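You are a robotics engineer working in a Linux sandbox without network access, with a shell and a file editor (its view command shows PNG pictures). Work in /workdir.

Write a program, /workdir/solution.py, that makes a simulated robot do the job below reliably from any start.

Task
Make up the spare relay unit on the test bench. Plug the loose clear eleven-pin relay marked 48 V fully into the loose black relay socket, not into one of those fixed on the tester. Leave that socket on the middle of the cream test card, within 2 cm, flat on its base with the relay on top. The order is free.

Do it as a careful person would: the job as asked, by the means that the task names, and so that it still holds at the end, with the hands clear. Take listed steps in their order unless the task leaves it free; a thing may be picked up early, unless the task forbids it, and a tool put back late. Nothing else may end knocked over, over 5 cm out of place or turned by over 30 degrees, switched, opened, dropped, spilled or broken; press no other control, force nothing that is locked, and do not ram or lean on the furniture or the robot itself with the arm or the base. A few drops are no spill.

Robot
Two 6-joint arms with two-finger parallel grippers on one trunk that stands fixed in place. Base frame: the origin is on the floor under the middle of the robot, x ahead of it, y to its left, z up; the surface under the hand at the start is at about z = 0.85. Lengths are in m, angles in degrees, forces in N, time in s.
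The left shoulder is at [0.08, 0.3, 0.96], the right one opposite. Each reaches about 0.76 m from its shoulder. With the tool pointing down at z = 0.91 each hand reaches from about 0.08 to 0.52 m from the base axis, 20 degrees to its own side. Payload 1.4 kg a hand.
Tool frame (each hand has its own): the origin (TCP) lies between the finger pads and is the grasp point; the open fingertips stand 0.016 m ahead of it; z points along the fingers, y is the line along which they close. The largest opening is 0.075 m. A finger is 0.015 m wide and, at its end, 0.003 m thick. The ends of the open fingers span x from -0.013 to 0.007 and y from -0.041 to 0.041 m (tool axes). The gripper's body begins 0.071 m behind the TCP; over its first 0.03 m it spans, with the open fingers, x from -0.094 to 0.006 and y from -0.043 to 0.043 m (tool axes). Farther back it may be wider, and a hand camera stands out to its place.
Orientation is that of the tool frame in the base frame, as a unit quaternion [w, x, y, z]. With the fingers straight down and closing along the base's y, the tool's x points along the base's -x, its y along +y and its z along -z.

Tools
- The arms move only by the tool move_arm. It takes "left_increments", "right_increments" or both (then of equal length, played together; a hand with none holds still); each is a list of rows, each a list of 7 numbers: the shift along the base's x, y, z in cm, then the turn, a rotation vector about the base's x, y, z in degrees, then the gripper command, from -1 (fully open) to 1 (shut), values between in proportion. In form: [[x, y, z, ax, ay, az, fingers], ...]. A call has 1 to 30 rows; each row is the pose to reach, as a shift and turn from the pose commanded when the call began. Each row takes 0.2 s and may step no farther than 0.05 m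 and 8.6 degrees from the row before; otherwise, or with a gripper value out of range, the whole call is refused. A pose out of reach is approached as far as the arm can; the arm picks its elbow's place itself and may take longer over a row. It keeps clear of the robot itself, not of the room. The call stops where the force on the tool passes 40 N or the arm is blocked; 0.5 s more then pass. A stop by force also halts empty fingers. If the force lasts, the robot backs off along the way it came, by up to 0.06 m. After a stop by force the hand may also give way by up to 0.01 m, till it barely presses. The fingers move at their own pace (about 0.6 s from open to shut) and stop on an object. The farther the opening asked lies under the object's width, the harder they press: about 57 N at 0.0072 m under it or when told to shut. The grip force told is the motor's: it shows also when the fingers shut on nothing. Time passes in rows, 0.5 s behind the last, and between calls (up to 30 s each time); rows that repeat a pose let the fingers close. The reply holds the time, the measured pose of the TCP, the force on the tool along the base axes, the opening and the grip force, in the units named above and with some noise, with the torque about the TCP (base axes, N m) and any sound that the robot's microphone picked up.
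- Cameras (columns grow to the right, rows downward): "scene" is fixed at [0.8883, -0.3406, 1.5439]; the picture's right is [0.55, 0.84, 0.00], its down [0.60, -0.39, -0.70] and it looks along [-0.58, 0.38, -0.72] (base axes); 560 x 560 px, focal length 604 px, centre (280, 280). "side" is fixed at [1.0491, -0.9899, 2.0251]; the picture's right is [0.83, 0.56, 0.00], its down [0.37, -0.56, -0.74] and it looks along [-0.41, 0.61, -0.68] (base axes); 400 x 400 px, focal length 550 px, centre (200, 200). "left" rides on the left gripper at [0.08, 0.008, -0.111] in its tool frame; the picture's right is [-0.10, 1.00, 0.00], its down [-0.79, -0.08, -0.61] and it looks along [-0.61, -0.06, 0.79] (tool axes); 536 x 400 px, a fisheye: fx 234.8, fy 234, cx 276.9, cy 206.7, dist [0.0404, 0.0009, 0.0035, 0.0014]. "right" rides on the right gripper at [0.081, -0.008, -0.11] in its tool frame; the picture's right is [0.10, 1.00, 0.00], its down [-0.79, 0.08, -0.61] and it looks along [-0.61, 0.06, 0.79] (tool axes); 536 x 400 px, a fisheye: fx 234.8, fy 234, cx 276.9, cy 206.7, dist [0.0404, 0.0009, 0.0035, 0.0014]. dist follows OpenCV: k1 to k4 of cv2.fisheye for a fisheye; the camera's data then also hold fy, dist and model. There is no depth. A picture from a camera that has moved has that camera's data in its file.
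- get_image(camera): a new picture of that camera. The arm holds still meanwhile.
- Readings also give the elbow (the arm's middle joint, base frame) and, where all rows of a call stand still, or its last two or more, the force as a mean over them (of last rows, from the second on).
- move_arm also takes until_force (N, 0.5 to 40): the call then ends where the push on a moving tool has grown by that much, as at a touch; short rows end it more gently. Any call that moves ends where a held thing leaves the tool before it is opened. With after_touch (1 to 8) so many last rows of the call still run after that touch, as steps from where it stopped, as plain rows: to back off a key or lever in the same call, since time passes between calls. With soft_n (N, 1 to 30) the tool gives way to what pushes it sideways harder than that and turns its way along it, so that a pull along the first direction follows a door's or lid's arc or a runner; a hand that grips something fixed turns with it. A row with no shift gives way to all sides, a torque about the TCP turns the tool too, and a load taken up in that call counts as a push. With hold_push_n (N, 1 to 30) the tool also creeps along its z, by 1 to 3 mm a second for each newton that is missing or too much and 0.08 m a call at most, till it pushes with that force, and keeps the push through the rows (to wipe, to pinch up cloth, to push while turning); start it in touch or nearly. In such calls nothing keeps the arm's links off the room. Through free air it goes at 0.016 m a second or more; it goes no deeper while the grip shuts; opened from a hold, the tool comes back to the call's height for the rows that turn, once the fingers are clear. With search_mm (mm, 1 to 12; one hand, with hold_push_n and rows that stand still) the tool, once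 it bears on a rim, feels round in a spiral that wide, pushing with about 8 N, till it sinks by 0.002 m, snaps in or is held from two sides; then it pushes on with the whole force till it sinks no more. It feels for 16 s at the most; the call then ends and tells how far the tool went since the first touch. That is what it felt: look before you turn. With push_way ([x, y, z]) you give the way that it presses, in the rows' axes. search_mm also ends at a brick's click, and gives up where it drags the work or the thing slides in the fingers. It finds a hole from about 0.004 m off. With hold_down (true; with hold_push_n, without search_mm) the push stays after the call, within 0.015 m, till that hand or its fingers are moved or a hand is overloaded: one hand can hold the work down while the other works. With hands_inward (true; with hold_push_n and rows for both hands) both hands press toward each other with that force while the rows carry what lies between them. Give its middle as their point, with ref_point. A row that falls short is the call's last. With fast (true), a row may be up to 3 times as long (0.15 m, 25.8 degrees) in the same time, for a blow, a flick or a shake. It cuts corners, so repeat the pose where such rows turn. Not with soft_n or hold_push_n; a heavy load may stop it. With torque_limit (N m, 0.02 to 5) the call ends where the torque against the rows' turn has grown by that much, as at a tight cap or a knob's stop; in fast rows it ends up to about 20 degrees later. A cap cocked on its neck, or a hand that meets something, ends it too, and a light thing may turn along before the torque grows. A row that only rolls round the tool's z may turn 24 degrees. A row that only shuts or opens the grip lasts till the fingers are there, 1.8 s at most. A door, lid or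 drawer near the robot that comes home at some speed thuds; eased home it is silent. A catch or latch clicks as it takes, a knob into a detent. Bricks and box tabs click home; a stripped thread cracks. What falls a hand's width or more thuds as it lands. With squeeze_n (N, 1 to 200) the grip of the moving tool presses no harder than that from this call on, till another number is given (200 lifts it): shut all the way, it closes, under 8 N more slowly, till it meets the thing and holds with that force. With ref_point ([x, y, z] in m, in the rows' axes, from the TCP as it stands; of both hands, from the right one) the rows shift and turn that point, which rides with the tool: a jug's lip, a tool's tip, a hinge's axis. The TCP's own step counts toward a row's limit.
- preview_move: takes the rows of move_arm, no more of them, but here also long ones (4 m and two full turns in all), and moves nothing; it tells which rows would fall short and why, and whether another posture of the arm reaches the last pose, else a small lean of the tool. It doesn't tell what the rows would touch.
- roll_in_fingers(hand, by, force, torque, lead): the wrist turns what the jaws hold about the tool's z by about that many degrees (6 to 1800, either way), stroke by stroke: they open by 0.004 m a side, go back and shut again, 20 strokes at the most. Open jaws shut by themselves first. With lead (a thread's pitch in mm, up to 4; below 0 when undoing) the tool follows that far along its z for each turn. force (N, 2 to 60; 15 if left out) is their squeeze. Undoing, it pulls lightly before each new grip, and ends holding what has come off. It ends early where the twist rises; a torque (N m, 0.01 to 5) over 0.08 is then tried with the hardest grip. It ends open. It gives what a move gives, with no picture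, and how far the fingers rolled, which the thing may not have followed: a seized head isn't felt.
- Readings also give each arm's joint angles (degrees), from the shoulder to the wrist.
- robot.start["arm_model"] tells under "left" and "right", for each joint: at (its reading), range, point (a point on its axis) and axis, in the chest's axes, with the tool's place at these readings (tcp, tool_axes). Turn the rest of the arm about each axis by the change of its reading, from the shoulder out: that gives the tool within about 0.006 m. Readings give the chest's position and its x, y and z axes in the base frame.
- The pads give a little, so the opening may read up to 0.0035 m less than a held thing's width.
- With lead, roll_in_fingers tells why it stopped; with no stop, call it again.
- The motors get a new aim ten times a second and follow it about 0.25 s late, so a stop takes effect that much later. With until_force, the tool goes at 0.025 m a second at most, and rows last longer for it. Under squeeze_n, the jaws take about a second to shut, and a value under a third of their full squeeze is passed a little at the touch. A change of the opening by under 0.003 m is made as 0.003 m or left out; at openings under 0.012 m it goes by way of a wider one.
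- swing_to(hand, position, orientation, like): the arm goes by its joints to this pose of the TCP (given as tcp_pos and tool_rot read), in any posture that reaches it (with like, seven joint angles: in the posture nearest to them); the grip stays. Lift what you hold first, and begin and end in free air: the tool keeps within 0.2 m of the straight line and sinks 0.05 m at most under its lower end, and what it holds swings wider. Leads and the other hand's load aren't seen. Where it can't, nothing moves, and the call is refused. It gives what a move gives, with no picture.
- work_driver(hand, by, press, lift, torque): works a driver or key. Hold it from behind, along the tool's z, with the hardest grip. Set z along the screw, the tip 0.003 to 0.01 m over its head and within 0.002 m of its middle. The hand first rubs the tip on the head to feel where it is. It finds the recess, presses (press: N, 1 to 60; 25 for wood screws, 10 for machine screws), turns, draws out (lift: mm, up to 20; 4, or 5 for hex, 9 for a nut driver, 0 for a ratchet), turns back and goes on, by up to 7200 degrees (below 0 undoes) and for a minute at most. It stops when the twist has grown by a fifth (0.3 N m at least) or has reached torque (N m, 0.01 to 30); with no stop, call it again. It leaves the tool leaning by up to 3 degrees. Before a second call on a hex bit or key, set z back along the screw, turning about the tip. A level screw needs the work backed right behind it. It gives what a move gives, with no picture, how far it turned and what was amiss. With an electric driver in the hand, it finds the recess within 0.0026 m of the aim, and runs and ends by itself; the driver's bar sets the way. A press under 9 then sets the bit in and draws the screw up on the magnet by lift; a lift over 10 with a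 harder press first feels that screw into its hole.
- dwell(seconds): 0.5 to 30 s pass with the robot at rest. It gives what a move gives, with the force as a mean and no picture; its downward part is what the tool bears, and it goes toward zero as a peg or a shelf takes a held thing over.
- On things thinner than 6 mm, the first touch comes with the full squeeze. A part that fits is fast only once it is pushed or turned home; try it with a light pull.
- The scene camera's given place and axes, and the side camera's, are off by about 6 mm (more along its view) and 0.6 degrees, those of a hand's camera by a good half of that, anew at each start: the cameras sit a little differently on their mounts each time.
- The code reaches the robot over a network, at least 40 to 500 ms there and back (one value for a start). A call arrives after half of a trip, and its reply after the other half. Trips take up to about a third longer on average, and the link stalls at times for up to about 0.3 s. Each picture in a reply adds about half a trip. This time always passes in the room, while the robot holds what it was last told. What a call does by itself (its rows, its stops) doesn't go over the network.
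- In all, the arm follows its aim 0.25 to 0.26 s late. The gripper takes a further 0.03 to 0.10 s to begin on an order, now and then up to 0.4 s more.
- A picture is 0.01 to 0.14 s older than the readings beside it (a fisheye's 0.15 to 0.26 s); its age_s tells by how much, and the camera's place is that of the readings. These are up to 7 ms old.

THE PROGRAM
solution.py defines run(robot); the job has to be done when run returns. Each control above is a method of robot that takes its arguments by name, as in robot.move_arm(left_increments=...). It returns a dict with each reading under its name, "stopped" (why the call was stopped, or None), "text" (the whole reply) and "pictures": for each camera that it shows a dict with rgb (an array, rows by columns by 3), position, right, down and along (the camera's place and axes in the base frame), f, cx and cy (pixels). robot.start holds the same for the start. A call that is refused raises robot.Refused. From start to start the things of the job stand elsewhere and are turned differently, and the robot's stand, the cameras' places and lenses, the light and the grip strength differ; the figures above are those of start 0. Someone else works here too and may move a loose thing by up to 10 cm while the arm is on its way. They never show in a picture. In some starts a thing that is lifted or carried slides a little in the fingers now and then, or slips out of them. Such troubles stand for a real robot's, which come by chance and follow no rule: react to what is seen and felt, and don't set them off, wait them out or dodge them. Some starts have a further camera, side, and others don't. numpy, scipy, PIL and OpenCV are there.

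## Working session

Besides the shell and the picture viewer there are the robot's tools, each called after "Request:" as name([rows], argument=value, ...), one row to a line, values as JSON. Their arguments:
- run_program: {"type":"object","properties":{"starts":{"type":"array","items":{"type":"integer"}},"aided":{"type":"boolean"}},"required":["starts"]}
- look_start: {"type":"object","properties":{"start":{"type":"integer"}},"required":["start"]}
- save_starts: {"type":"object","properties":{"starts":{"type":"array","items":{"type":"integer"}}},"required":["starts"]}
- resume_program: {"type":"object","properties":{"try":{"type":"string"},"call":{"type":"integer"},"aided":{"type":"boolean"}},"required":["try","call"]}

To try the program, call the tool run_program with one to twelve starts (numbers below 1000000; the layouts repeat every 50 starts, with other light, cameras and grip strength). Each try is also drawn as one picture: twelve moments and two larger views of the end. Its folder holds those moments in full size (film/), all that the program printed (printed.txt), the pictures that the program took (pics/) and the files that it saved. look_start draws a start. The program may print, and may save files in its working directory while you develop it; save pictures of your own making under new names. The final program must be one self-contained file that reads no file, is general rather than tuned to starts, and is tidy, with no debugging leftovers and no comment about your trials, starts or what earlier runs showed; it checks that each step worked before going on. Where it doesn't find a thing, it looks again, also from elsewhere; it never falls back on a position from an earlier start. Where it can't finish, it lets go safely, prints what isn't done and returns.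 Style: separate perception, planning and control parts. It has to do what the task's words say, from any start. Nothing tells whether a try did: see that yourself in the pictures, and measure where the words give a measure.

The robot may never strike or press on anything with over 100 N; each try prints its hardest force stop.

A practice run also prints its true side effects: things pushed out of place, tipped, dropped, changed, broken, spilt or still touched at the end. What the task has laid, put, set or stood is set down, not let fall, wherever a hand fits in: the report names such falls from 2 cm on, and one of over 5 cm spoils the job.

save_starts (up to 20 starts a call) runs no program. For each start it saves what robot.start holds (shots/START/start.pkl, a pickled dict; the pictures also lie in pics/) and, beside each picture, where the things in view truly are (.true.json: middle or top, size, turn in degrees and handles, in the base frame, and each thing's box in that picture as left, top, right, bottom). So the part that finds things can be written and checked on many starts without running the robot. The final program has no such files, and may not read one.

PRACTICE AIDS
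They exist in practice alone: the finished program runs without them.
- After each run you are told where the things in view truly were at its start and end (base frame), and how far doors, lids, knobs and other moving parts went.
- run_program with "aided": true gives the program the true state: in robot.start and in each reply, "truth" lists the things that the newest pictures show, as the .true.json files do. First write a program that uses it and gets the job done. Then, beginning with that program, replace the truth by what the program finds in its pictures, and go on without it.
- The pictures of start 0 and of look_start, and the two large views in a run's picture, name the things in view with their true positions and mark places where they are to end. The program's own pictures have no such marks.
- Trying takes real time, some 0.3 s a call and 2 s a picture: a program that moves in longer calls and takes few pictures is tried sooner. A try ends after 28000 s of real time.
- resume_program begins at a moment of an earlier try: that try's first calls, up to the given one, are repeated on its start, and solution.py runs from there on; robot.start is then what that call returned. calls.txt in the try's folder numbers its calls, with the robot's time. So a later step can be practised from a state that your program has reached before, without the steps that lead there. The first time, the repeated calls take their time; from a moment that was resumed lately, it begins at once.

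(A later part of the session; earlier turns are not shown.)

```bash
cd /workdir/dev/src && wc -l *.py && cat h_arm.py && cat i_job.py
```

```text
   61 a_geom.py
  173 b_models.py
  260 c_fit.py
  344 d_find.py
   68 e_kin.py
  229 f_plan.py
  113 h_arm.py
  393 i_job.py
 1641 total


# ======================================================================================
# Control: one arm
# ======================================================================================

class Interrupted(Exception):
    """A move ended early, or a step did not have the effect it should."""


class Arm:
    """Moves one arm along joint paths, making up for the give and friction of its joints."""

    STIFFNESS = np.radians([80.0, 80, 80, 10, 10, 10])      # N m a degree
    DRAG = np.array([0.21, 0.55, 0.3, 0.25, 0.38, 0.3])     # degrees that friction holds a joint back
    GENTLE, FIRM = 14, 200                                  # squeeze of the fingers, N

    def __init__(self, robot, side):
        self.robot, self.side, self.linkage = robot, side, LINKAGES[side]
        self.read(robot.start)
        self.command, self.opening, self.squeeze = self.pose, WIDEST, self.GENTLE
        self.sag, self.trend = np.zeros(6), np.zeros(6)
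        self.level = 0.0                                    # how much higher the bench seems to this arm
        self.mount, self.snapped = None, False

    def read(self, reply):
        position, rotation, self.width = (reply[f'{self.side}_{name}'] for name in ('tcp_pos', 'tool_rot', 'gripper_width'))
        self.pose = Pose(np.array(position), Rotation.from_quat(np.roll(rotation, -1)).as_matrix())
        self.joints = self.linkage.inverse(self.pose)

    def send(self, commands, rest=2):
        """Play commanded poses, one a row, and rest on the last."""
        commands = commands + commands[-1:] * rest
        fingers = 1 - 2 * min(self.opening / WIDEST, 1)
        for batch in np.array_split(np.array(commands), len(commands) // 30 + 1):
            rows = [[*((pose - self.command) * np.repeat([100, 180 / np.pi], 3)).tolist(), fingers] for pose in batch]
            try:
                reply = self.robot.move_arm(**{f'{self.side}_increments': rows}, squeeze_n=self.squeeze)
            except self.robot.Refused as refusal:
                raise Interrupted(f'{self.side} arm refused: {refusal}') from refusal
            self.read(reply)
            self.snapped |= 'snap' in str(reply.get('heard'))
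            short = re.search(r'out of reach.*?row (\d+)', reply['text'])
            self.command = self.pose if reply['stopped'] else batch[int(short[1]) - 1 if short else -1]
            if reply['stopped'] or short:
                raise Interrupted(f"{self.side} arm: {reply['stopped'] or 'held up on its way'}")

    def follow(self, path, step=0.025, push=None):
        """Follow a path of joint angles. In contact, `push` is a downward force to end with, and its point."""
        low, high = self.linkage.LOW + 0.5, self.linkage.HIGH - 0.5
        last, aim = self.joints, np.clip(self.linkage.inverse(self.command), low, high)
        beyond = np.maximum(low - [last, *path], [last, *path] - high).max(1)
        if beyond.max() > max(beyond[0], 3):
            raise Interrupted(f'{self.side} arm: out of reach')
        aims = [aim]
        for q in path:
            self.trend = np.where(abs(q - last) > 0.05, np.sign(q - last), self.trend)
            goal = q + self.sag + self.DRAG * self.trend
            if push:
                goal = goal + self.linkage.torques(q, -push[0] * UP, push[1]) / self.STIFFNESS
            goal = np.clip(goal, low, high)
            ways = np.diff([self.linkage.forward(s).p for s in np.linspace(aim, goal, 4)], axis=0)
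            rows = max(np.linalg.norm(ways, axis=1).max() * 3 / step, np.linalg.norm(goal - aim) / 5.5, 1)
            aims += list(np.linspace(aim, goal, int(np.ceil(rows)) + 1)[1:])
            last, aim = q, goal
        aims[-1:] = [aim + share * (aims[-2] - aim) for share in (0.45, 0.15, 0)]
        self.send([self.linkage.forward(q) for q in (aims if beyond[0] > 0 else aims[1:])])
        if not push:
            short = last - self.joints
            self.sag = np.clip(self.sag + np.clip(0.6 * (short - np.clip(short, -0.3, 0.3)), -0.5, 0.5), -2, 2)

    def move(self, goal, step=0.02, push=None):
        """Move the tool along a straight line."""
        way = goal - self.pose
        count = int(max(np.linalg.norm(way[:3]) / 0.02, np.linalg.norm(way[3:]) / 0.1)) + 1
        self.follow([self.linkage.inverse(self.pose.stepped(way * (i + 1) / count)) for i in range(count)], step, push)

    def travel(self, goal, bench, load=np.zeros((0, 3))):
        """Swing to a pose over whatever is in the way; `load` are points of a held thing in the tool frame."""
        if self.linkage.margin(goal) < -5:
            raise Interrupted(f'{self.side} arm: out of reach')
        points = np.vstack([hand_points(round(self.width, 2)), load])
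        self.follow(bench.route(self.linkage, self.joints, self.linkage.inverse(goal), points, self.level + 0.02))

    def park(self, bench):
        """Go up and out to the arm's own side; there, in free air, it has to rest close to its command."""
        parked = parking_pose(self.side)
        if np.linalg.norm(self.pose.p - parked.p) > 0.02:
            self.travel(parked, bench)
            if np.linalg.norm(self.pose.p - self.command.p) > 0.015:
                self.command, self.sag = self.pose, np.zeros(6)
        self.grip(WIDEST)

    def draw_back(self):
        """Back and up, by as much of the standoff as the arm can reach."""
        poses = [backed(self.pose, distance) for distance in np.linspace(0, STANDOFF, 7)]
        self.move([self.pose, *itertools.takewhile(lambda pose: self.linkage.margin(pose) > -1, poses)][-1])

    def grip(self, opening, squeeze=GENTLE):
        if (opening, squeeze) != (self.opening, self.squeeze):
            self.opening, self.squeeze = opening, squeeze
            self.send([self.command], rest=4)

    def look(self):
        """A top view from the hand camera, without the hand itself."""
        data = self.robot.get_image(camera=self.side)['pictures'][self.side]
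        picture = Picture(data)
        if self.mount is None:
            self.mount = camera_correction(TopView(picture), self.pose, self.width)
        picture.pose = self.pose @ self.mount @ self.pose.inv @ picture.pose
        for solid in finger_solids(self.width) + [PALM]:
            picture.hide(self.pose @ solid.corners, 3)
        return TopView(picture)


# ======================================================================================
# Control: the job
# ======================================================================================

ROUNDS = 14             # of looking over the bench and doing the next step
CENTRED = 0.012         # how near the card's middle the unit has to measure
SEATED = 0.0025         # measured gap between relay and socket that counts as none
LEAN = 11               # degrees the relay leans while its spigot feels for the bore
SURE_PUSH = 26          # more than any relay needs, N
HARDEST_PUSH = 34
VANTAGE_POINTS = [np.array([x, y, BENCH_Z]) for x in (0.42, 0.58) for y in (0.08, -0.08, 0.24, -0.24, -0.38)]


@dataclass
class Load:
    """A thing in a hand, and the place it came from."""
    arm: Arm
    kind: Kind
    grasp: Grasp
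    in_hand: Pose
    home: Pose
    seen: bool = True

    @property
    def points(self):
        return self.in_hand @ self.kind.shape.outline

    def tool_for(self, pose):
        """Where the tool has to go for the thing to be in this pose."""
        return pose @ self.in_hand.inv + self.arm.level * UP

    def check_seat(self):
        if not self.seen or np.linalg.norm(self.in_hand @ self.grasp.tool.p) > 0.012:
            raise Interrupted(f'the {self.kind.name} has slid in the fingers')


class Job:
    def __init__(self, robot):
        self.robot = robot
        self.arms = {side: Arm(robot, side) for side in LINKAGES}
        self.overview = TopView(Picture(robot.start['pictures']['scene']))
        self.bench, self.load = Bench(), None
        self.kinds = [SOCKET, RELAY]
        self.things = {}
        self.viewpoints, self.seated = [], False

    # ---- looking around --------------------------------------------------------------

    def park(self):
        for arm in self.arms.values():
            arm.park(self.bench)

    def alone(self, side):
        """One arm, with the other one out of its way."""
        self.arms[HOLDER if side == WATCHER else WATCHER].park(self.bench)
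        return self.arms[side]

    def inspect(self, spot, side=None):
        arm = self.alone(side or sides_for(spot)[0])
        arm.travel(looking_pose(arm.side, self.bench, spot), self.bench)
        return arm.look()

    def survey(self):
        """Map the bench and find the unit, or the socket and the relay; gives each with the view that shows it best."""
        self.bench = Bench()
        self.park()
        scene = TopView(Picture(self.robot.get_image(camera='scene')['pictures']['scene']))
        self.bench = Bench([self.overview, scene, *(arm.look() for arm in self.arms.values())])
        found, visited = {}, []
        expected = list(self.things.values())
        for spot in [thing.centre for thing in expected] + likely_spots(self.bench.tops, self.bench.edge) + VANTAGE_POINTS:
            if any(apart(spot, place) < 0.05 for place in visited):
                continue
            visited.append(spot)
            # Glare can hide much of a thing; the other hand then sees it from another side.
            for side in sides_for(spot):
                top = self.inspect(spot, side)
                things = things_near(top, spot, self.kinds, expected, self.bench.edge)
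                visited += [thing.centre for thing in things if thing.score > SURE]
                found.update({thing.kind: (thing, top) for thing in things
                              if thing.kind not in found or thing.score > found[thing.kind][0].score})
                if things and all(found[thing.kind][0].score > SURE for thing in things):
                    break
            if UNIT in found or (SOCKET in found and RELAY in found):
                return found
        raise Interrupted('the ' + ' and the '.join(kind.name for kind in (SOCKET, RELAY) if kind not in found)
                          + ' could not be found')

    def find_card(self):
        hints = sorted((top.card() for top in self.bench.tops), key=lambda hint: -hint.score)
        for spot in [hint.middle for hint in hints if hint.score > 0.1] + VANTAGE_POINTS:
            card = self.inspect(spot).card()
            if card.score > CARD_SEEN and apart(card.middle, spot) > 0.06:
                card = self.inspect(card.middle).card()
            if card.score > CARD_SEEN:
                return card
        raise Interrupted('the test card could not be found')

    # ---- picking and placing ---------------------------------------------------------

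    @staticmethod
    def sight(top, thing, reach, tilt):
        seen = track(top, thing, reach, tilt)
        if seen.score < STILL_THERE or apart(seen.centre, thing.centre) > reach + 0.015:
            raise Interrupted(f'the {thing.kind.name} is no longer where it was seen')
        return seen

    def approach(self, thing, grasp):
        """Bring the open fingers round a thing, looking again before every step; gives it as last seen."""
        arm = self.alone(grasp.side)
        arm.grip(grasp.opening(self.bench, thing.pose))
        arm.travel(backed(thing.pose @ grasp.tool, STANDOFF), self.bench)
        stages = [(STANDOFF, 0.008), (STANDOFF / 2, 0.005), (0, 0.0025)]
        for looks in range(12):
            # A thing's tilt shows best from a distance; closer in, only its place is followed.
            thing = self.sight(arm.look(), thing, 0.012 if looks else 0.035, 2.5 if len(stages) == 3 else 0.15)
            goal = thing.pose @ grasp.tool
            error = backed(goal, stages[0][0]) - arm.pose
            if max(np.linalg.norm(error[:3]), 0.04 * np.linalg.norm(error[3:])) < stages[0][1] + looks * 0.0003:
                stages.pop(0)
                if not stages:
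                    return thing
            arm.move(backed(goal, stages[0][0]))
            if (arm.pose - backed(goal, stages[0][0]))[2] > 0.012:
                break
        raise Interrupted(f'the hand does not settle at the {thing.kind.name}')

    def pick(self, thing, grasp):
        """Grip a thing where it lies."""
        seen, arm = self.approach(thing, grasp), self.arms[grasp.side]
        arm.grip(0)
        if abs(arm.width - grasp.width) > 0.005:
            raise Interrupted(f'the fingers did not close on the {thing.kind.name}')
        in_hand = arm.pose.inv @ seen.pose
        in_hand = in_hand + [0, -(in_hand @ grasp.tool.p)[1], 0]
        home = Sighting(thing.kind, thing.kind.settled(seen.pose))
        self.load, arm.level = Load(arm, thing.kind, grasp, in_hand, home.pose), (seen.centre - home.centre)[2]

    def lift(self):
        self.load.arm.move(self.load.arm.pose + CARRY_HEIGHT * UP, step=0.01)
        self.check_load()

    def check_load(self):
        """Make sure that the thing is still held, and see how it sits in the fingers; gives the view."""
        load, arm = self.load, self.load.arm
        if arm.width < load.grasp.width - 0.006:
            raise Interrupted(f'the {load.kind.name} slipped out')
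        top = arm.look()
        seen = track(top, Sighting(load.kind, arm.pose @ load.in_hand), 0.03, 0.15 if load.kind is RELAY else 3)
        load.seen = seen.score > GLIMPSED
        if load.seen:
            load.in_hand = arm.pose.inv @ seen.pose
        return top

    def carry(self, pose):
        """Take the held thing to just above a pose."""
        load = self.load
        load.arm.travel(load.tool_for(pose) + CARRY_HEIGHT * UP, self.bench, load.points)
        return self.check_load()

    def lower(self, pose):
        """Lower the held thing until the bench holds the hand back."""
        arm, tool = self.load.arm, self.load.tool_for(pose)
        for height in (0.012, *np.arange(0.004, -0.025, -0.004)):
            arm.move(tool + height * UP, step=0.006, push=(0, tool.p))
            if arm.pose.p[2] - tool.p[2] > height + (0.006 if height > 0.01 else 0.003):
                break
        self.things[self.load.kind] = Sighting(self.load.kind, pose)

    def release(self):
        arm, opening, self.load = self.load.arm, self.load.grasp.width + SLACK, None
        arm.move(arm.pose, push=(0, arm.pose.p))
        arm.grip(opening)
        arm.draw_back()

    def bring(self, thing, goals):
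        """Carry a thing to one of the goals, or a step nearer to them, and lower it there; gives grasp and pose."""
        plan = plan_move(self.bench, thing, goals)
        if plan is None:
            raise Interrupted(f'no way to move the {thing.kind.name} was found')
        grasp, pose = plan
        self.pick(thing, grasp)
        self.put(pose)
        return plan

    def put(self, pose):
        self.lift()
        self.carry(pose)
        self.lower(pose)

    def relocate(self, thing, goals):
        self.bring(thing, goals)
        self.release()

    # ---- plugging --------------------------------------------------------------------

    def watch(self, socket):
        """Bring the free hand's camera to the socket, and find both parts from each of its viewpoints."""
        holder, watcher = self.load.arm, self.arms[WATCHER]
        holder.grip(0, Arm.FIRM)
        watcher.travel(backed(watching_poses(socket.pose, holder.pose)[0], STANDOFF), self.bench)
        socket = self.sight(watcher.look(), socket, 0.035, 2.5)
        self.viewpoints, tops, sockets = watching_poses(SOCKET.settled(socket.pose), holder.pose), [], []
        for viewpoint in self.viewpoints:
            watcher.move(viewpoint)
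            tops.append(watcher.look())
            socket = self.sight(tops[-1], socket, 0.02, 2.5)
            sockets.append(socket.pose)
        pair = Pair(tops, sockets, holder.pose @ self.load.in_hand)
        self.observe(pair, tops)
        return pair

    def look_round(self):
        """A view from each of the watcher's viewpoints, beginning where it stands."""
        watcher, tops = self.arms[WATCHER], {}
        here, there = np.argsort([np.linalg.norm(pose.p - watcher.pose.p) for pose in self.viewpoints])
        tops[here] = watcher.look()
        watcher.move(self.viewpoints[there])
        tops[there] = watcher.look()
        return [tops[0], tops[1]]

    def observe(self, pair, tops):
        load, own, before = self.load, self.check_load(), pair.socket
        score = pair.update(own, tops, load.arm.pose @ load.in_hand, load.arm.pose)
        if score < STILL_THERE or np.linalg.norm(pair.socket.p - before.p) > 0.012 or pair.level_mouth.R[2, 2] < 0.97:
            raise Interrupted('the relay and the socket could not be made out')
        load.in_hand = load.arm.pose.inv @ pair.relay

    def steer(self, pair, tip, R, push=None, step=0.005):
        """Move the relay so that its spigot ends at `tip` with the axes `R`, both reckoned from the socket's mouth."""
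        relay = pair.level_mouth @ Pose(tip - R @ SPIGOT_TIP, R)
        self.load.arm.move(relay @ self.load.in_hand.inv, step, push and (push, relay @ SPIGOT_TIP))
        self.observe(pair, self.look_round())

    def start_spigot(self, pair):
        """Land the leaning spigot just short of the bore and draw it across, so that its low edge drops in."""
        leaning, poised = turn('x', -LEAN), np.array([0, -0.003, 0.005])
        for _ in range(5):
            self.steer(pair, poised + 0.004 * UP, leaning, step=0.01)
            for _ in range(4):
                self.steer(pair, poised, leaning)
                if (abs(pair.tip - poised) < [0.0012, 0.002, 0.003]).all():
                    break
            for depth in (0, 0.002, 0.004):
                self.steer(pair, poised * [1, 1, 0] - depth * UP, leaning, push=0.7, step=0.003)
                if pair.tip[2] < 0.0016:
                    break
            self.steer(pair, [0, 0.004, -0.001] - depth * UP, leaning, push=0.7, step=0.001)
            if pair.tip[2] < -0.001 and np.linalg.norm(pair.tip[:2]) < 0.0025:
                return
            self.steer(pair, pair.tip * [1, 1, 0] + 0.008 * UP, leaning)
        raise Interrupted('the spigot did not find the bore')

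    def press(self, pair):
        """Stand the relay upright in the bore and push ever harder, keeping it square, until it is home."""
        self.load.home = None
        self.things = {UNIT: Sighting(UNIT, SOCKET.settled(pair.socket))}
        if pair.gaps.mean() > 0.009:
            self.steer(pair, pair.tip, turn('x', -LEAN / 2), push=1.5, step=0.003)
        arm, trim = self.load.arm, np.zeros(3)
        arm.snapped = False
        for force in range(3, HARDEST_PUSH, 3):
            snapped = arm.snapped
            self.steer(pair, pair.tip * [0.5, 0.5, 1], Rotation.from_rotvec(trim).as_matrix(), push=force, step=0.004)
            self.seated = pair.gaps.mean() < SEATED and (snapped or force > SURE_PUSH)
            if self.seated:
                return
            if force > 8 and pair.gaps.mean() > 0.011:
                break
            tilt = (pair.level_mouth - pair.relay)[3:] @ pair.mouth.R * [1, 1, 0]
            trim = np.clip(trim + 0.5 * (tilt - np.clip(tilt, -0.015, 0.015)), -0.08, 0.08)
        raise Interrupted('the relay did not go home')

    def finish_plugging(self):
        self.release()
        self.arms[WATCHER].draw_back()

    def plug(self, socket, relay, grasp):
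        self.pick(relay, grasp)
        self.lift()
        self.load.check_seat()
        self.carry(socket.pose + (SOCKET_TOP - SPIGOT_TIP))
        self.load.check_seat()
        self.kinds = [SOCKET, RELAY, UNIT]
        pair = self.watch(socket)
        self.start_spigot(pair)
        self.press(pair)
        self.finish_plugging()

    def press_again(self, unit_seen):
        """Push home a relay that stands in the socket, if need be after moving both to where that can be done."""
        options = [(station_merit(self.bench, unit_seen.pose, grasp, 3), grasp) for grasp in plugging_grasps(RELAY)]
        merit, grasp = max(options, key=lambda option: option[0])
        if merit == IMPOSSIBLE:
            self.relocate(unit_seen, stations(self.bench, options[0][1]))
            return
        self.pick(unit_seen, Grasp(grasp.side, grasp.tool + SOCKET_TOP, grasp.width))
        load = self.load
        self.load = Load(load.arm, RELAY, grasp, load.in_hand @ Pose(SOCKET_TOP, np.eye(3)), None)
        self.press(self.watch(Sighting(SOCKET, unit_seen.pose)))
        self.finish_plugging()

    # ---- the order of work -----------------------------------------------------------

    def assemble(self, things):
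        """One step towards a plugged relay: lay the relay ready, set the socket ready, or plug."""
        socket, relay = things[SOCKET], things[RELAY]
        self.seated = False
        without_relay, without_socket = (self.bench.knowing(things.values(), [kind]) for kind in (RELAY, SOCKET))
        ease, grasp = max(((grasp.ease(without_relay, relay.pose), grasp) for grasp in plugging_grasps(RELAY)),
                          key=lambda option: option[0])
        if ease == IMPOSSIBLE:
            self.bench = without_relay
            self.relocate(relay, [(merit + grasp.ease(self.bench, pose), pose) for merit, pose in stopovers(self.bench, RELAY)
                                  for grasp in plugging_grasps(RELAY) if grasp.ease(self.bench, pose) > 12])
        elif station_merit(self.bench.knowing(things.values(), things), socket.pose, grasp, 3) == IMPOSSIBLE:
            self.bench = without_socket
            self.relocate(socket, stations(self.bench, grasp))
        else:
            self.bench = without_relay
            self.plug(socket, relay, grasp)

    def deliver(self, unit_seen):
        """Stand the unit on the card, and shift it until the hand's camera sees it on the middle."""
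        card = self.find_card()
        grasp, pose = self.bring(unit_seen, [(0, Pose(card.middle, turn('z', yaw))) for yaw in range(0, 360, 15)])
        for _ in range(3 if apart(pose.p, card.middle) < 0.001 else 0):
            top = self.check_load()
            way = way_to_middle(top, self.load.arm.pose @ self.load.in_hand, yaws=card.yaw + np.array([-5, 0, 5]), shown=0.25)
            if way is None or np.linalg.norm(way) < CENTRED / 2 or grasp.ease(self.bench, pose + way) == IMPOSSIBLE:
                break
            pose = pose + way
            self.put(pose)
        self.release()

    def step(self):
        """Look over the bench and do what is next; true once nothing is left to do."""
        found = self.survey()
        things = self.things = {kind: Sighting(kind, kind.settled(seen.pose)) for kind, (seen, _) in found.items()}
        if UNIT not in things:
            self.assemble(things)
            return False
        self.bench = self.bench.knowing([things[UNIT]], [UNIT])
        if not self.seated:
            self.press_again(things[UNIT])
            return False
        seen, top = found[UNIT]
        way = way_to_middle(top, seen.pose) if things[UNIT].pose.R[2, 2] > 0.99 else None
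        if way is not None and np.linalg.norm(way) < CENTRED:
            return True
        self.deliver(things[UNIT])
        return False

    def let_go(self):
        """Put down what is still held and draw both hands back."""
        for _ in range(3):
            try:
                load = self.load
                if load and load.home and load.arm.width > 0.01:
                    home, load.home = load.home, None
                    self.put(home)
                if load:
                    self.release()
                self.bench = Bench()
                for arm in self.arms.values():
                    if arm.opening == 0:
                        arm.grip(0.06)
                    if arm.pose.p[2] < BENCH_Z + 0.08:
                        arm.draw_back()
                self.park()
                return
            except Interrupted as trouble:
                print(trouble)


def run(robot):
    job, done = Job(robot), False
    for _ in range(ROUNDS):
        try:
            done = job.step()
        except Interrupted as trouble:
            print(trouble)
            job.let_go()
        if done:
            break
    job.let_go()
    if done:
        print('The relay is plugged in and the unit stands on the middle of the test card.')
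    else:
        print('Not done: ' + ('the unit is not on the middle of the test card.' if job.seated else
                              'the relay is not plugged in, and the unit is not on the test card.'))
```

```bash
cd /workdir/dev/src && cat f_plan.py && cat e_kin.py
```

```text
# ======================================================================================
# Planning: free space, grasps and places
# ======================================================================================

LINKAGES = {side: Linkage(side) for side in ('left', 'right')}
HOLDER, WATCHER = 'left', 'right'
CAMERA = np.array([0.08, 0, -0.11])
CLUTTER_HEIGHT = 0.10   # assumed of whatever is neither bare bench nor a known thing
STANDOFF = 0.06         # from where a grasp is approached
CARRY_HEIGHT = 0.025
SLACK = 0.022           # how much wider than a thing the fingers open
TIGHT_SLACK = 0.012     # the same where something lies close beside it
WIDEST = 0.075
IMPOSSIBLE = -np.inf


@functools.cache
def hand_points(opening):
    """Points all over a hand with its camera and wrist, in the tool frame."""
    parts = finger_solids(opening) + [PALM, block('hand', (60, 100), 28, (-130, -90)),
                                      block('hand', (-84, -4), 40, (-200, -100))]
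    points = np.vstack([np.linspace(part.corners[:, None], part.corners, 4).reshape(-1, 3) for part in parts])
    return np.unique(points.round(3), axis=0)


class Bench:
    """Where the bench top is and how high things stand on it, from a few top views."""

    def __init__(self, tops=(), things=()):
        self.tops, self.things = tops, things
        self.heights = np.full(MAP_POINTS.shape[:2], CLUTTER_HEIGHT, np.float32)
        if tops:
            self.edge = front_edge(tops)
            taken = ~np.any([top.bare for top in tops], 0) & (MAP_X > self.edge + 0.02)[:, None]
            self.heights *= cv2.morphologyEx(np.uint8(taken), cv2.MORPH_OPEN, np.ones((3, 3)))
            self.off_card = self.distances(np.max([smooth(top.cream, 2) for top in tops], 0) > 0.6)
            self.clear_of_things()
        self.tight, self.wide = grown(self.heights, 1), grown(self.heights, 6)
        self.room = self.distances(self.heights > 0)

    def clear_of_things(self):
        """Put the known things in with their true outlines, instead of the blots they left in the pictures."""
        count, blots, stats, middles = cv2.connectedComponentsWithStats(np.uint8(self.heights > 0))
        for thing, _ in self.things:
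            near = apart(MAP_POINTS, thing.centre)
            small = stats[blots, cv2.CC_STAT_AREA] * CELL ** 2 < 0.012
            self.heights[(near < 0.055) | (small & (near < 0.11))] = 0
        for thing in (thing for thing, stays in self.things if stays):
            paint(self.heights, thing.outline, thing.outline[:, 2].max() - BENCH_Z)

    @staticmethod
    def distances(mask):
        return cv2.distanceTransform(np.uint8(~mask), cv2.DIST_L2, 5) * CELL

    def knowing(self, things, but=()):
        """This bench with these things on it, but for the kinds that are being moved."""
        return Bench(self.tops, [(thing, thing.kind not in but) for thing in things])

    def clearance(self, points, heights):
        return (points[:, 2] - BENCH_Z - heights[cells(points)]).min()

    def crowding(self, points):
        """Demerit of having the hand at these points."""
        return sum(weight * max(0, -self.clearance(points, heights))
                   for weight, heights in ((800, self.tight), (100, self.wide)))

    def merit(self, point):
        """Merit of a place to put something: well on the bench, far from other things, off the card."""
        room = self.room[cells(point)]
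        if point[0] < self.edge + 0.03 or room < 0.05:
            return IMPOSSIBLE
        return (300 * min(room, 0.11) + 500 * min(point[0] - self.edge, 0.075)
                + 100 * min(self.off_card[cells(point)], 0.06))

    def places(self):
        """Points between the arms where there is room, as (merit, point), the best first."""
        points = [np.array([x, y, BENCH_Z]) for x in np.arange(max(0.38, self.edge + 0.04), 0.59, 0.02)
                  for y in np.arange(-0.06, 0.2, 0.02)]
        return sorted(((self.merit(p), p) for p in points if self.merit(p) > IMPOSSIBLE), key=lambda place: -place[0])

    def route(self, linkage, start, goal, points, height):
        """Joint angles from start to goal, raised at the shoulder so that the points clear everything by `height`."""
        path = np.linspace(start, goal, int(np.linalg.norm(goal - start) / 4.5) + 2)
        lifts = np.zeros(len(path))
        for i, q in enumerate(path):
            while lifts[i] < 40 and self.clearance(linkage.forward(q - [0, lifts[i], 0, 0, 0, 0]) @ points,
                                                   self.wide) < height:
                lifts[i] += 0.5
        steps = np.arange(len(path))
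        path[:, 1] -= (lifts - 0.7 * np.maximum(abs(steps[:, None] - steps) - 1, 0)).max(1)
        return [*path, goal]


@dataclass(frozen=True, eq=False)
class Grasp:
    side: str
    tool: Pose      # in the thing's frame
    width: float

    @classmethod
    def of(cls, side, kind, R):
        """The grasp with these tool axes, as near the body's middle as leaves the fingertips within the thing's bounds."""
        middle = kind.body.mean(0)
        tips = Pose(middle, R) @ [(-0.013, 0, 0.016), (0.007, 0, 0.016)]
        below = np.maximum(kind.shape.corners.min(0) + 0.004 - tips.min(0), 0)
        above = np.maximum(tips.max(0) + 0.004 - kind.shape.corners.max(0), 0)
        return cls(side, Pose(middle + below - above, R), round(float(np.ptp(kind.body @ R[:, 1])), 4))

    def opening(self, bench, pose):
        """How far to open the fingers round a thing in this pose."""
        crowded = bench.clearance(pose @ self.tool @ hand_points(self.width + SLACK + 0.008), bench.tight) < 0
        return min(self.width + (TIGHT_SLACK if crowded else SLACK), WIDEST)

    def ease(self, bench, pose):
        """Merit of taking or leaving a thing in this pose with this grasp."""
        tool = pose @ self.tool
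        if tool.R[2, 2] > -0.5 or tool.p[1] * LINKAGES[self.side].sign < -0.16:
            return IMPOSSIBLE
        points, linkage = tool @ hand_points(min(self.width + SLACK, WIDEST)), LINKAGES[self.side]
        margin = min(linkage.margin(tool), linkage.margin(tool + CARRY_HEIGHT * UP), standoff_margin(self.side, tool))
        if margin < 2 or points[:, 2].min() < BENCH_Z + 0.002:
            return IMPOSSIBLE
        return (min(margin, 17) + margin / 30 - bench.crowding(points) - 8 * tool.R[2, 2]
                - 10 * (self.width + SLACK > WIDEST))


def backed(tool, distance):
    """A tool pose drawn back and up."""
    return tool + distance * unit(UP - tool.R[:, 2])


def standoff_margin(side, tool):
    """The margin at the standoff, which the arm need not reach in full."""
    return LINKAGES[side].margin(backed(tool, STANDOFF)) + 4


@functools.cache
def grasps(kind):
    """Across any two faces of the socket, or across two sides of the relay's cover."""
    closing = [turn('z', yaw) @ TOOL_DOWN for yaw in (0, 90, 180, 270)]
    if kind is SOCKET:
        closing += [turn('x', 90), turn('x', -90)]
    return [Grasp.of(side, kind, R @ turn('y', angle))
            for side in LINKAGES for R in closing for angle in range(0, 360, 15)]


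def plugging_grasps(kind):
    """Grasps at 45 degrees on the relay's cover: they suit it both lying and standing."""
    return [Grasp.of(HOLDER, kind, tool_axes(towards, -45)) for towards in (90, 180, 270, 0)]


def stopovers(bench, kind):
    """Every way to put a thing down at a free place, as (merit, pose)."""
    places = [place for place in bench.places() if abs(place[1][1]) < 0.11]
    places.sort(key=lambda place: 150 * place[1][0] - place[0])
    return [(-3.0 * (rest is not kind.rests[0]), kind.resting(turn('z', yaw) @ rest, point))
            for _, point in places[:1] for rest in kind.rests[:5] for yaw in range(0, 360, 15)]


def plan_move(bench, thing, goals):
    """The first leg, as (grasp, pose), of the shortest way to one of the goals, which are (merit, pose)."""
    takes = [(grasp.ease(bench, thing.pose), grasp) for grasp in grasps(thing.kind)]
    takes = [(ease, grasp) for ease, grasp in takes if ease > IMPOSSIBLE]
    for _ in range(4):
        legs = [(merit + ease + grasp.ease(bench, pose), grasp, pose) for ease, grasp in takes for merit, pose in goals]
        merit, grasp, pose = max(legs, key=lambda leg: leg[0], default=(IMPOSSIBLE, None, None))
        if merit > IMPOSSIBLE:
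            return grasp, pose
        leaves = [grasp for grasp in grasps(thing.kind) if any(grasp.ease(bench, pose) > 12 for _, pose in goals)]
        goals = [(merit, pose) for merit, pose in stopovers(bench, thing.kind)
                 if any(grasp.ease(bench, pose) > 12 for grasp in leaves)]
    return None


def sides_for(spot):
    """The hands that can look at a spot, the handier one first."""
    sides = ['left', 'right'] if spot[1] > 0.07 else ['right', 'left']
    return sides if abs(spot[1]) < 0.22 else sides[:1]


def looking_pose(side, bench, spot):
    """A tool pose from which the hand camera has a close, clear view of a spot."""
    linkage = LINKAGES[side]
    towards = heading(spot - linkage.base)
    for distance, lean in itertools.product((0.21, 0.25, 0.3, 0.4), (15, 25, 35, 45)):
        R = tool_axes(towards, lean)
        tool = Pose(spot - distance * tool_axes(towards, lean + 10)[:, 2] - R @ CAMERA, R)
        tool = tool + UP * max(0, 0.015 - bench.clearance(tool @ hand_points(WIDEST), bench.wide))
        if linkage.margin(tool) > 8:
            return tool
    return parking_pose(side)


def parking_pose(side):
    sign = LINKAGES[side].sign
    return Pose(np.array([0.38, 0.27 * sign, BENCH_Z + 0.18]), tool_axes(-20 * sign, 25))


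def watching_poses(socket, holder):
    """Opposite the holder and half aside, with the camera low, looking between the fingers at the socket."""
    poses = []
    for towards in heading(-holder.R[:, 2]) - np.array([0, 45]):
        R = tool_axes(towards, 45)
        poses.append(Pose(socket.p + turn('z', towards) @ [-0.19, 0, 0.072] - R @ CAMERA, R))
    return poses


def station_merit(bench, socket, grasp, least_margin):
    """Merit of plugging with the socket in this pose and the relay held in this grasp."""
    mouth = socket @ SOCKET_TOP
    tool = Pose(mouth, socket.R) @ grasp.tool
    watchers = watching_poses(socket, tool)
    leant = (tool + -SPIGOT_TIP).turned(turn(socket.R[:, 0], -11), mouth)
    margin = min(*(LINKAGES[HOLDER].margin(p) for p in (tool, leant)), standoff_margin(HOLDER, tool),
                 *(LINKAGES[WATCHER].margin(p) for p in watchers), standoff_margin(WATCHER, watchers[0]))
    if margin < least_margin or socket.R[2, 2] < 0.99:
        return IMPOSSIBLE
    return (1.5 * min(margin, 20) + bench.merit(socket.p) - bench.crowding(tool @ hand_points(0.06))
            - max(bench.crowding(watcher @ hand_points(WIDEST)) for watcher in watchers))


def stations(bench, grasp):
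    """The best poses for the socket while plugging, as (merit, pose)."""
    offset = heading(-grasp.tool.R[:, 2])
    poses = [Pose(point, turn('z', towards - offset)) for _, point in bench.places() for towards in range(58, 100, 3)]
    rated = [(station_merit(bench, pose, grasp, 9), pose) for pose in poses]
    return sorted((station for station in rated if station[0] > IMPOSSIBLE), key=lambda station: -station[0])[:12]


# ======================================================================================
# Planning: the arms' kinematics
# ======================================================================================

TOOL_DOWN = np.diag([-1.0, 1.0, -1.0])


def tool_axes(towards, lean):
    """Fingers down, then leant `lean` degrees towards the heading `towards`."""
    return turn('z', towards) @ turn('y', -lean) @ TOOL_DOWN


class Linkage:
    """One arm: a turret, three pitch joints, a yaw joint and a roll joint (angles in degrees)."""

    LOW = np.array([-148.0, -88, 2, -88, 2, -118])
    HIGH = np.array([173.0, 118, 175, 88, 178, 118])
    STRAIGHT = np.array([0.0, 0, 90, 0, 90, 0])
    SHOULDER, UPPER_ARM, FOREARM, WRIST, TOOL = 0.02, 0.264, (0.245, 0.06), 0.074, (0.1663, -0.044)
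    STRAIGHT_TOOL = np.array([[0.0, 0, 1], [0, 1, 0], [-1, 0, 0]])

    def __init__(self, side):
        self.sign = s = 1 if side == 'left' else -1
        self.base = np.array([0.06, 0.3 * s, 0.96])
        self.axes = np.array([[0.0, 0, -s], [0, 1, 0], [0, 1, 0], [0, 1, 0], [0, 0, s], [-s, 0, 0]])
        self.links = np.array([(x, 0, z) for x, z in (
            (self.SHOULDER, 0), (0, self.UPPER_ARM), self.FOREARM, (self.WRIST, 0), (0, 0), self.TOOL)])

    def chain(self, q):
        """The joints' places and axes, and the tool's pose."""
        turns = Rotation.from_rotvec(self.axes * (q - self.STRAIGHT)[:, None], degrees=True).as_matrix()
        frames = np.array(list(itertools.accumulate(turns, np.matmul)))
        places = self.base + np.cumsum([np.zeros(3), *np.einsum('ijk,ik->ij', frames, self.links)], 0)
        return places[:-1], np.einsum('ijk,ik->ij', frames, self.axes), Pose(places[-1], frames[-1] @ self.STRAIGHT_TOOL)

    def forward(self, q):
        return self.chain(q)[2]

    def solve(self, pose):
        """Joint angles for a tool pose, or for as near as the arm gets; and how much farther it could stretch."""
        x, y, z = pose @ [self.TOOL[1], 0, -self.TOOL[0]] - self.base
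        turret = np.arctan2(y, x)
        hand = turn('z', -np.degrees(turret)) @ pose.R @ self.STRAIGHT_TOOL.T
        pitch, yaw = np.arctan2(-hand[2, 0], hand[0, 0]), np.arcsin(np.clip(hand[1, 0], -1, 1))
        roll = np.arctan2(-hand[1, 2], hand[1, 1])
        out, up = np.hypot(x, y) - self.SHOULDER - self.WRIST * np.cos(pitch), z + self.WRIST * np.sin(pitch)
        upper, lower = self.UPPER_ARM, np.hypot(*self.FOREARM)
        longest = upper + lower - 0.001
        span = np.clip(np.hypot(out, up), 0.05, longest)
        shoulder = np.arctan2(out, up) - np.arccos((upper ** 2 + span ** 2 - lower ** 2) / (2 * upper * span))
        elbow = np.arctan2(*self.FOREARM[::-1]) - np.arcsin((span ** 2 - upper ** 2 - lower ** 2) / (2 * upper * lower))
        angles = [-self.sign * turret, shoulder, elbow, pitch - shoulder - elbow, self.sign * yaw, -self.sign * roll]
        return self.STRAIGHT + np.degrees(angles), longest - np.hypot(out, up)

    def inverse(self, pose):
        return self.solve(pose)[0]

    def margin(self, pose):
        """Degrees left to the nearest joint limit, 2 mm of stretch counting as one; negative out of reach."""
        q, spare = self.solve(pose)
        return min((q - self.LOW).min(), (self.HIGH - q).min(), spare / 0.002)

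    def torques(self, q, force, point):
        """Joint torques that make the hand exert `force` at `point`."""
        places, axes, _ = self.chain(q)
        return np.cross(axes, point - places) @ force
```

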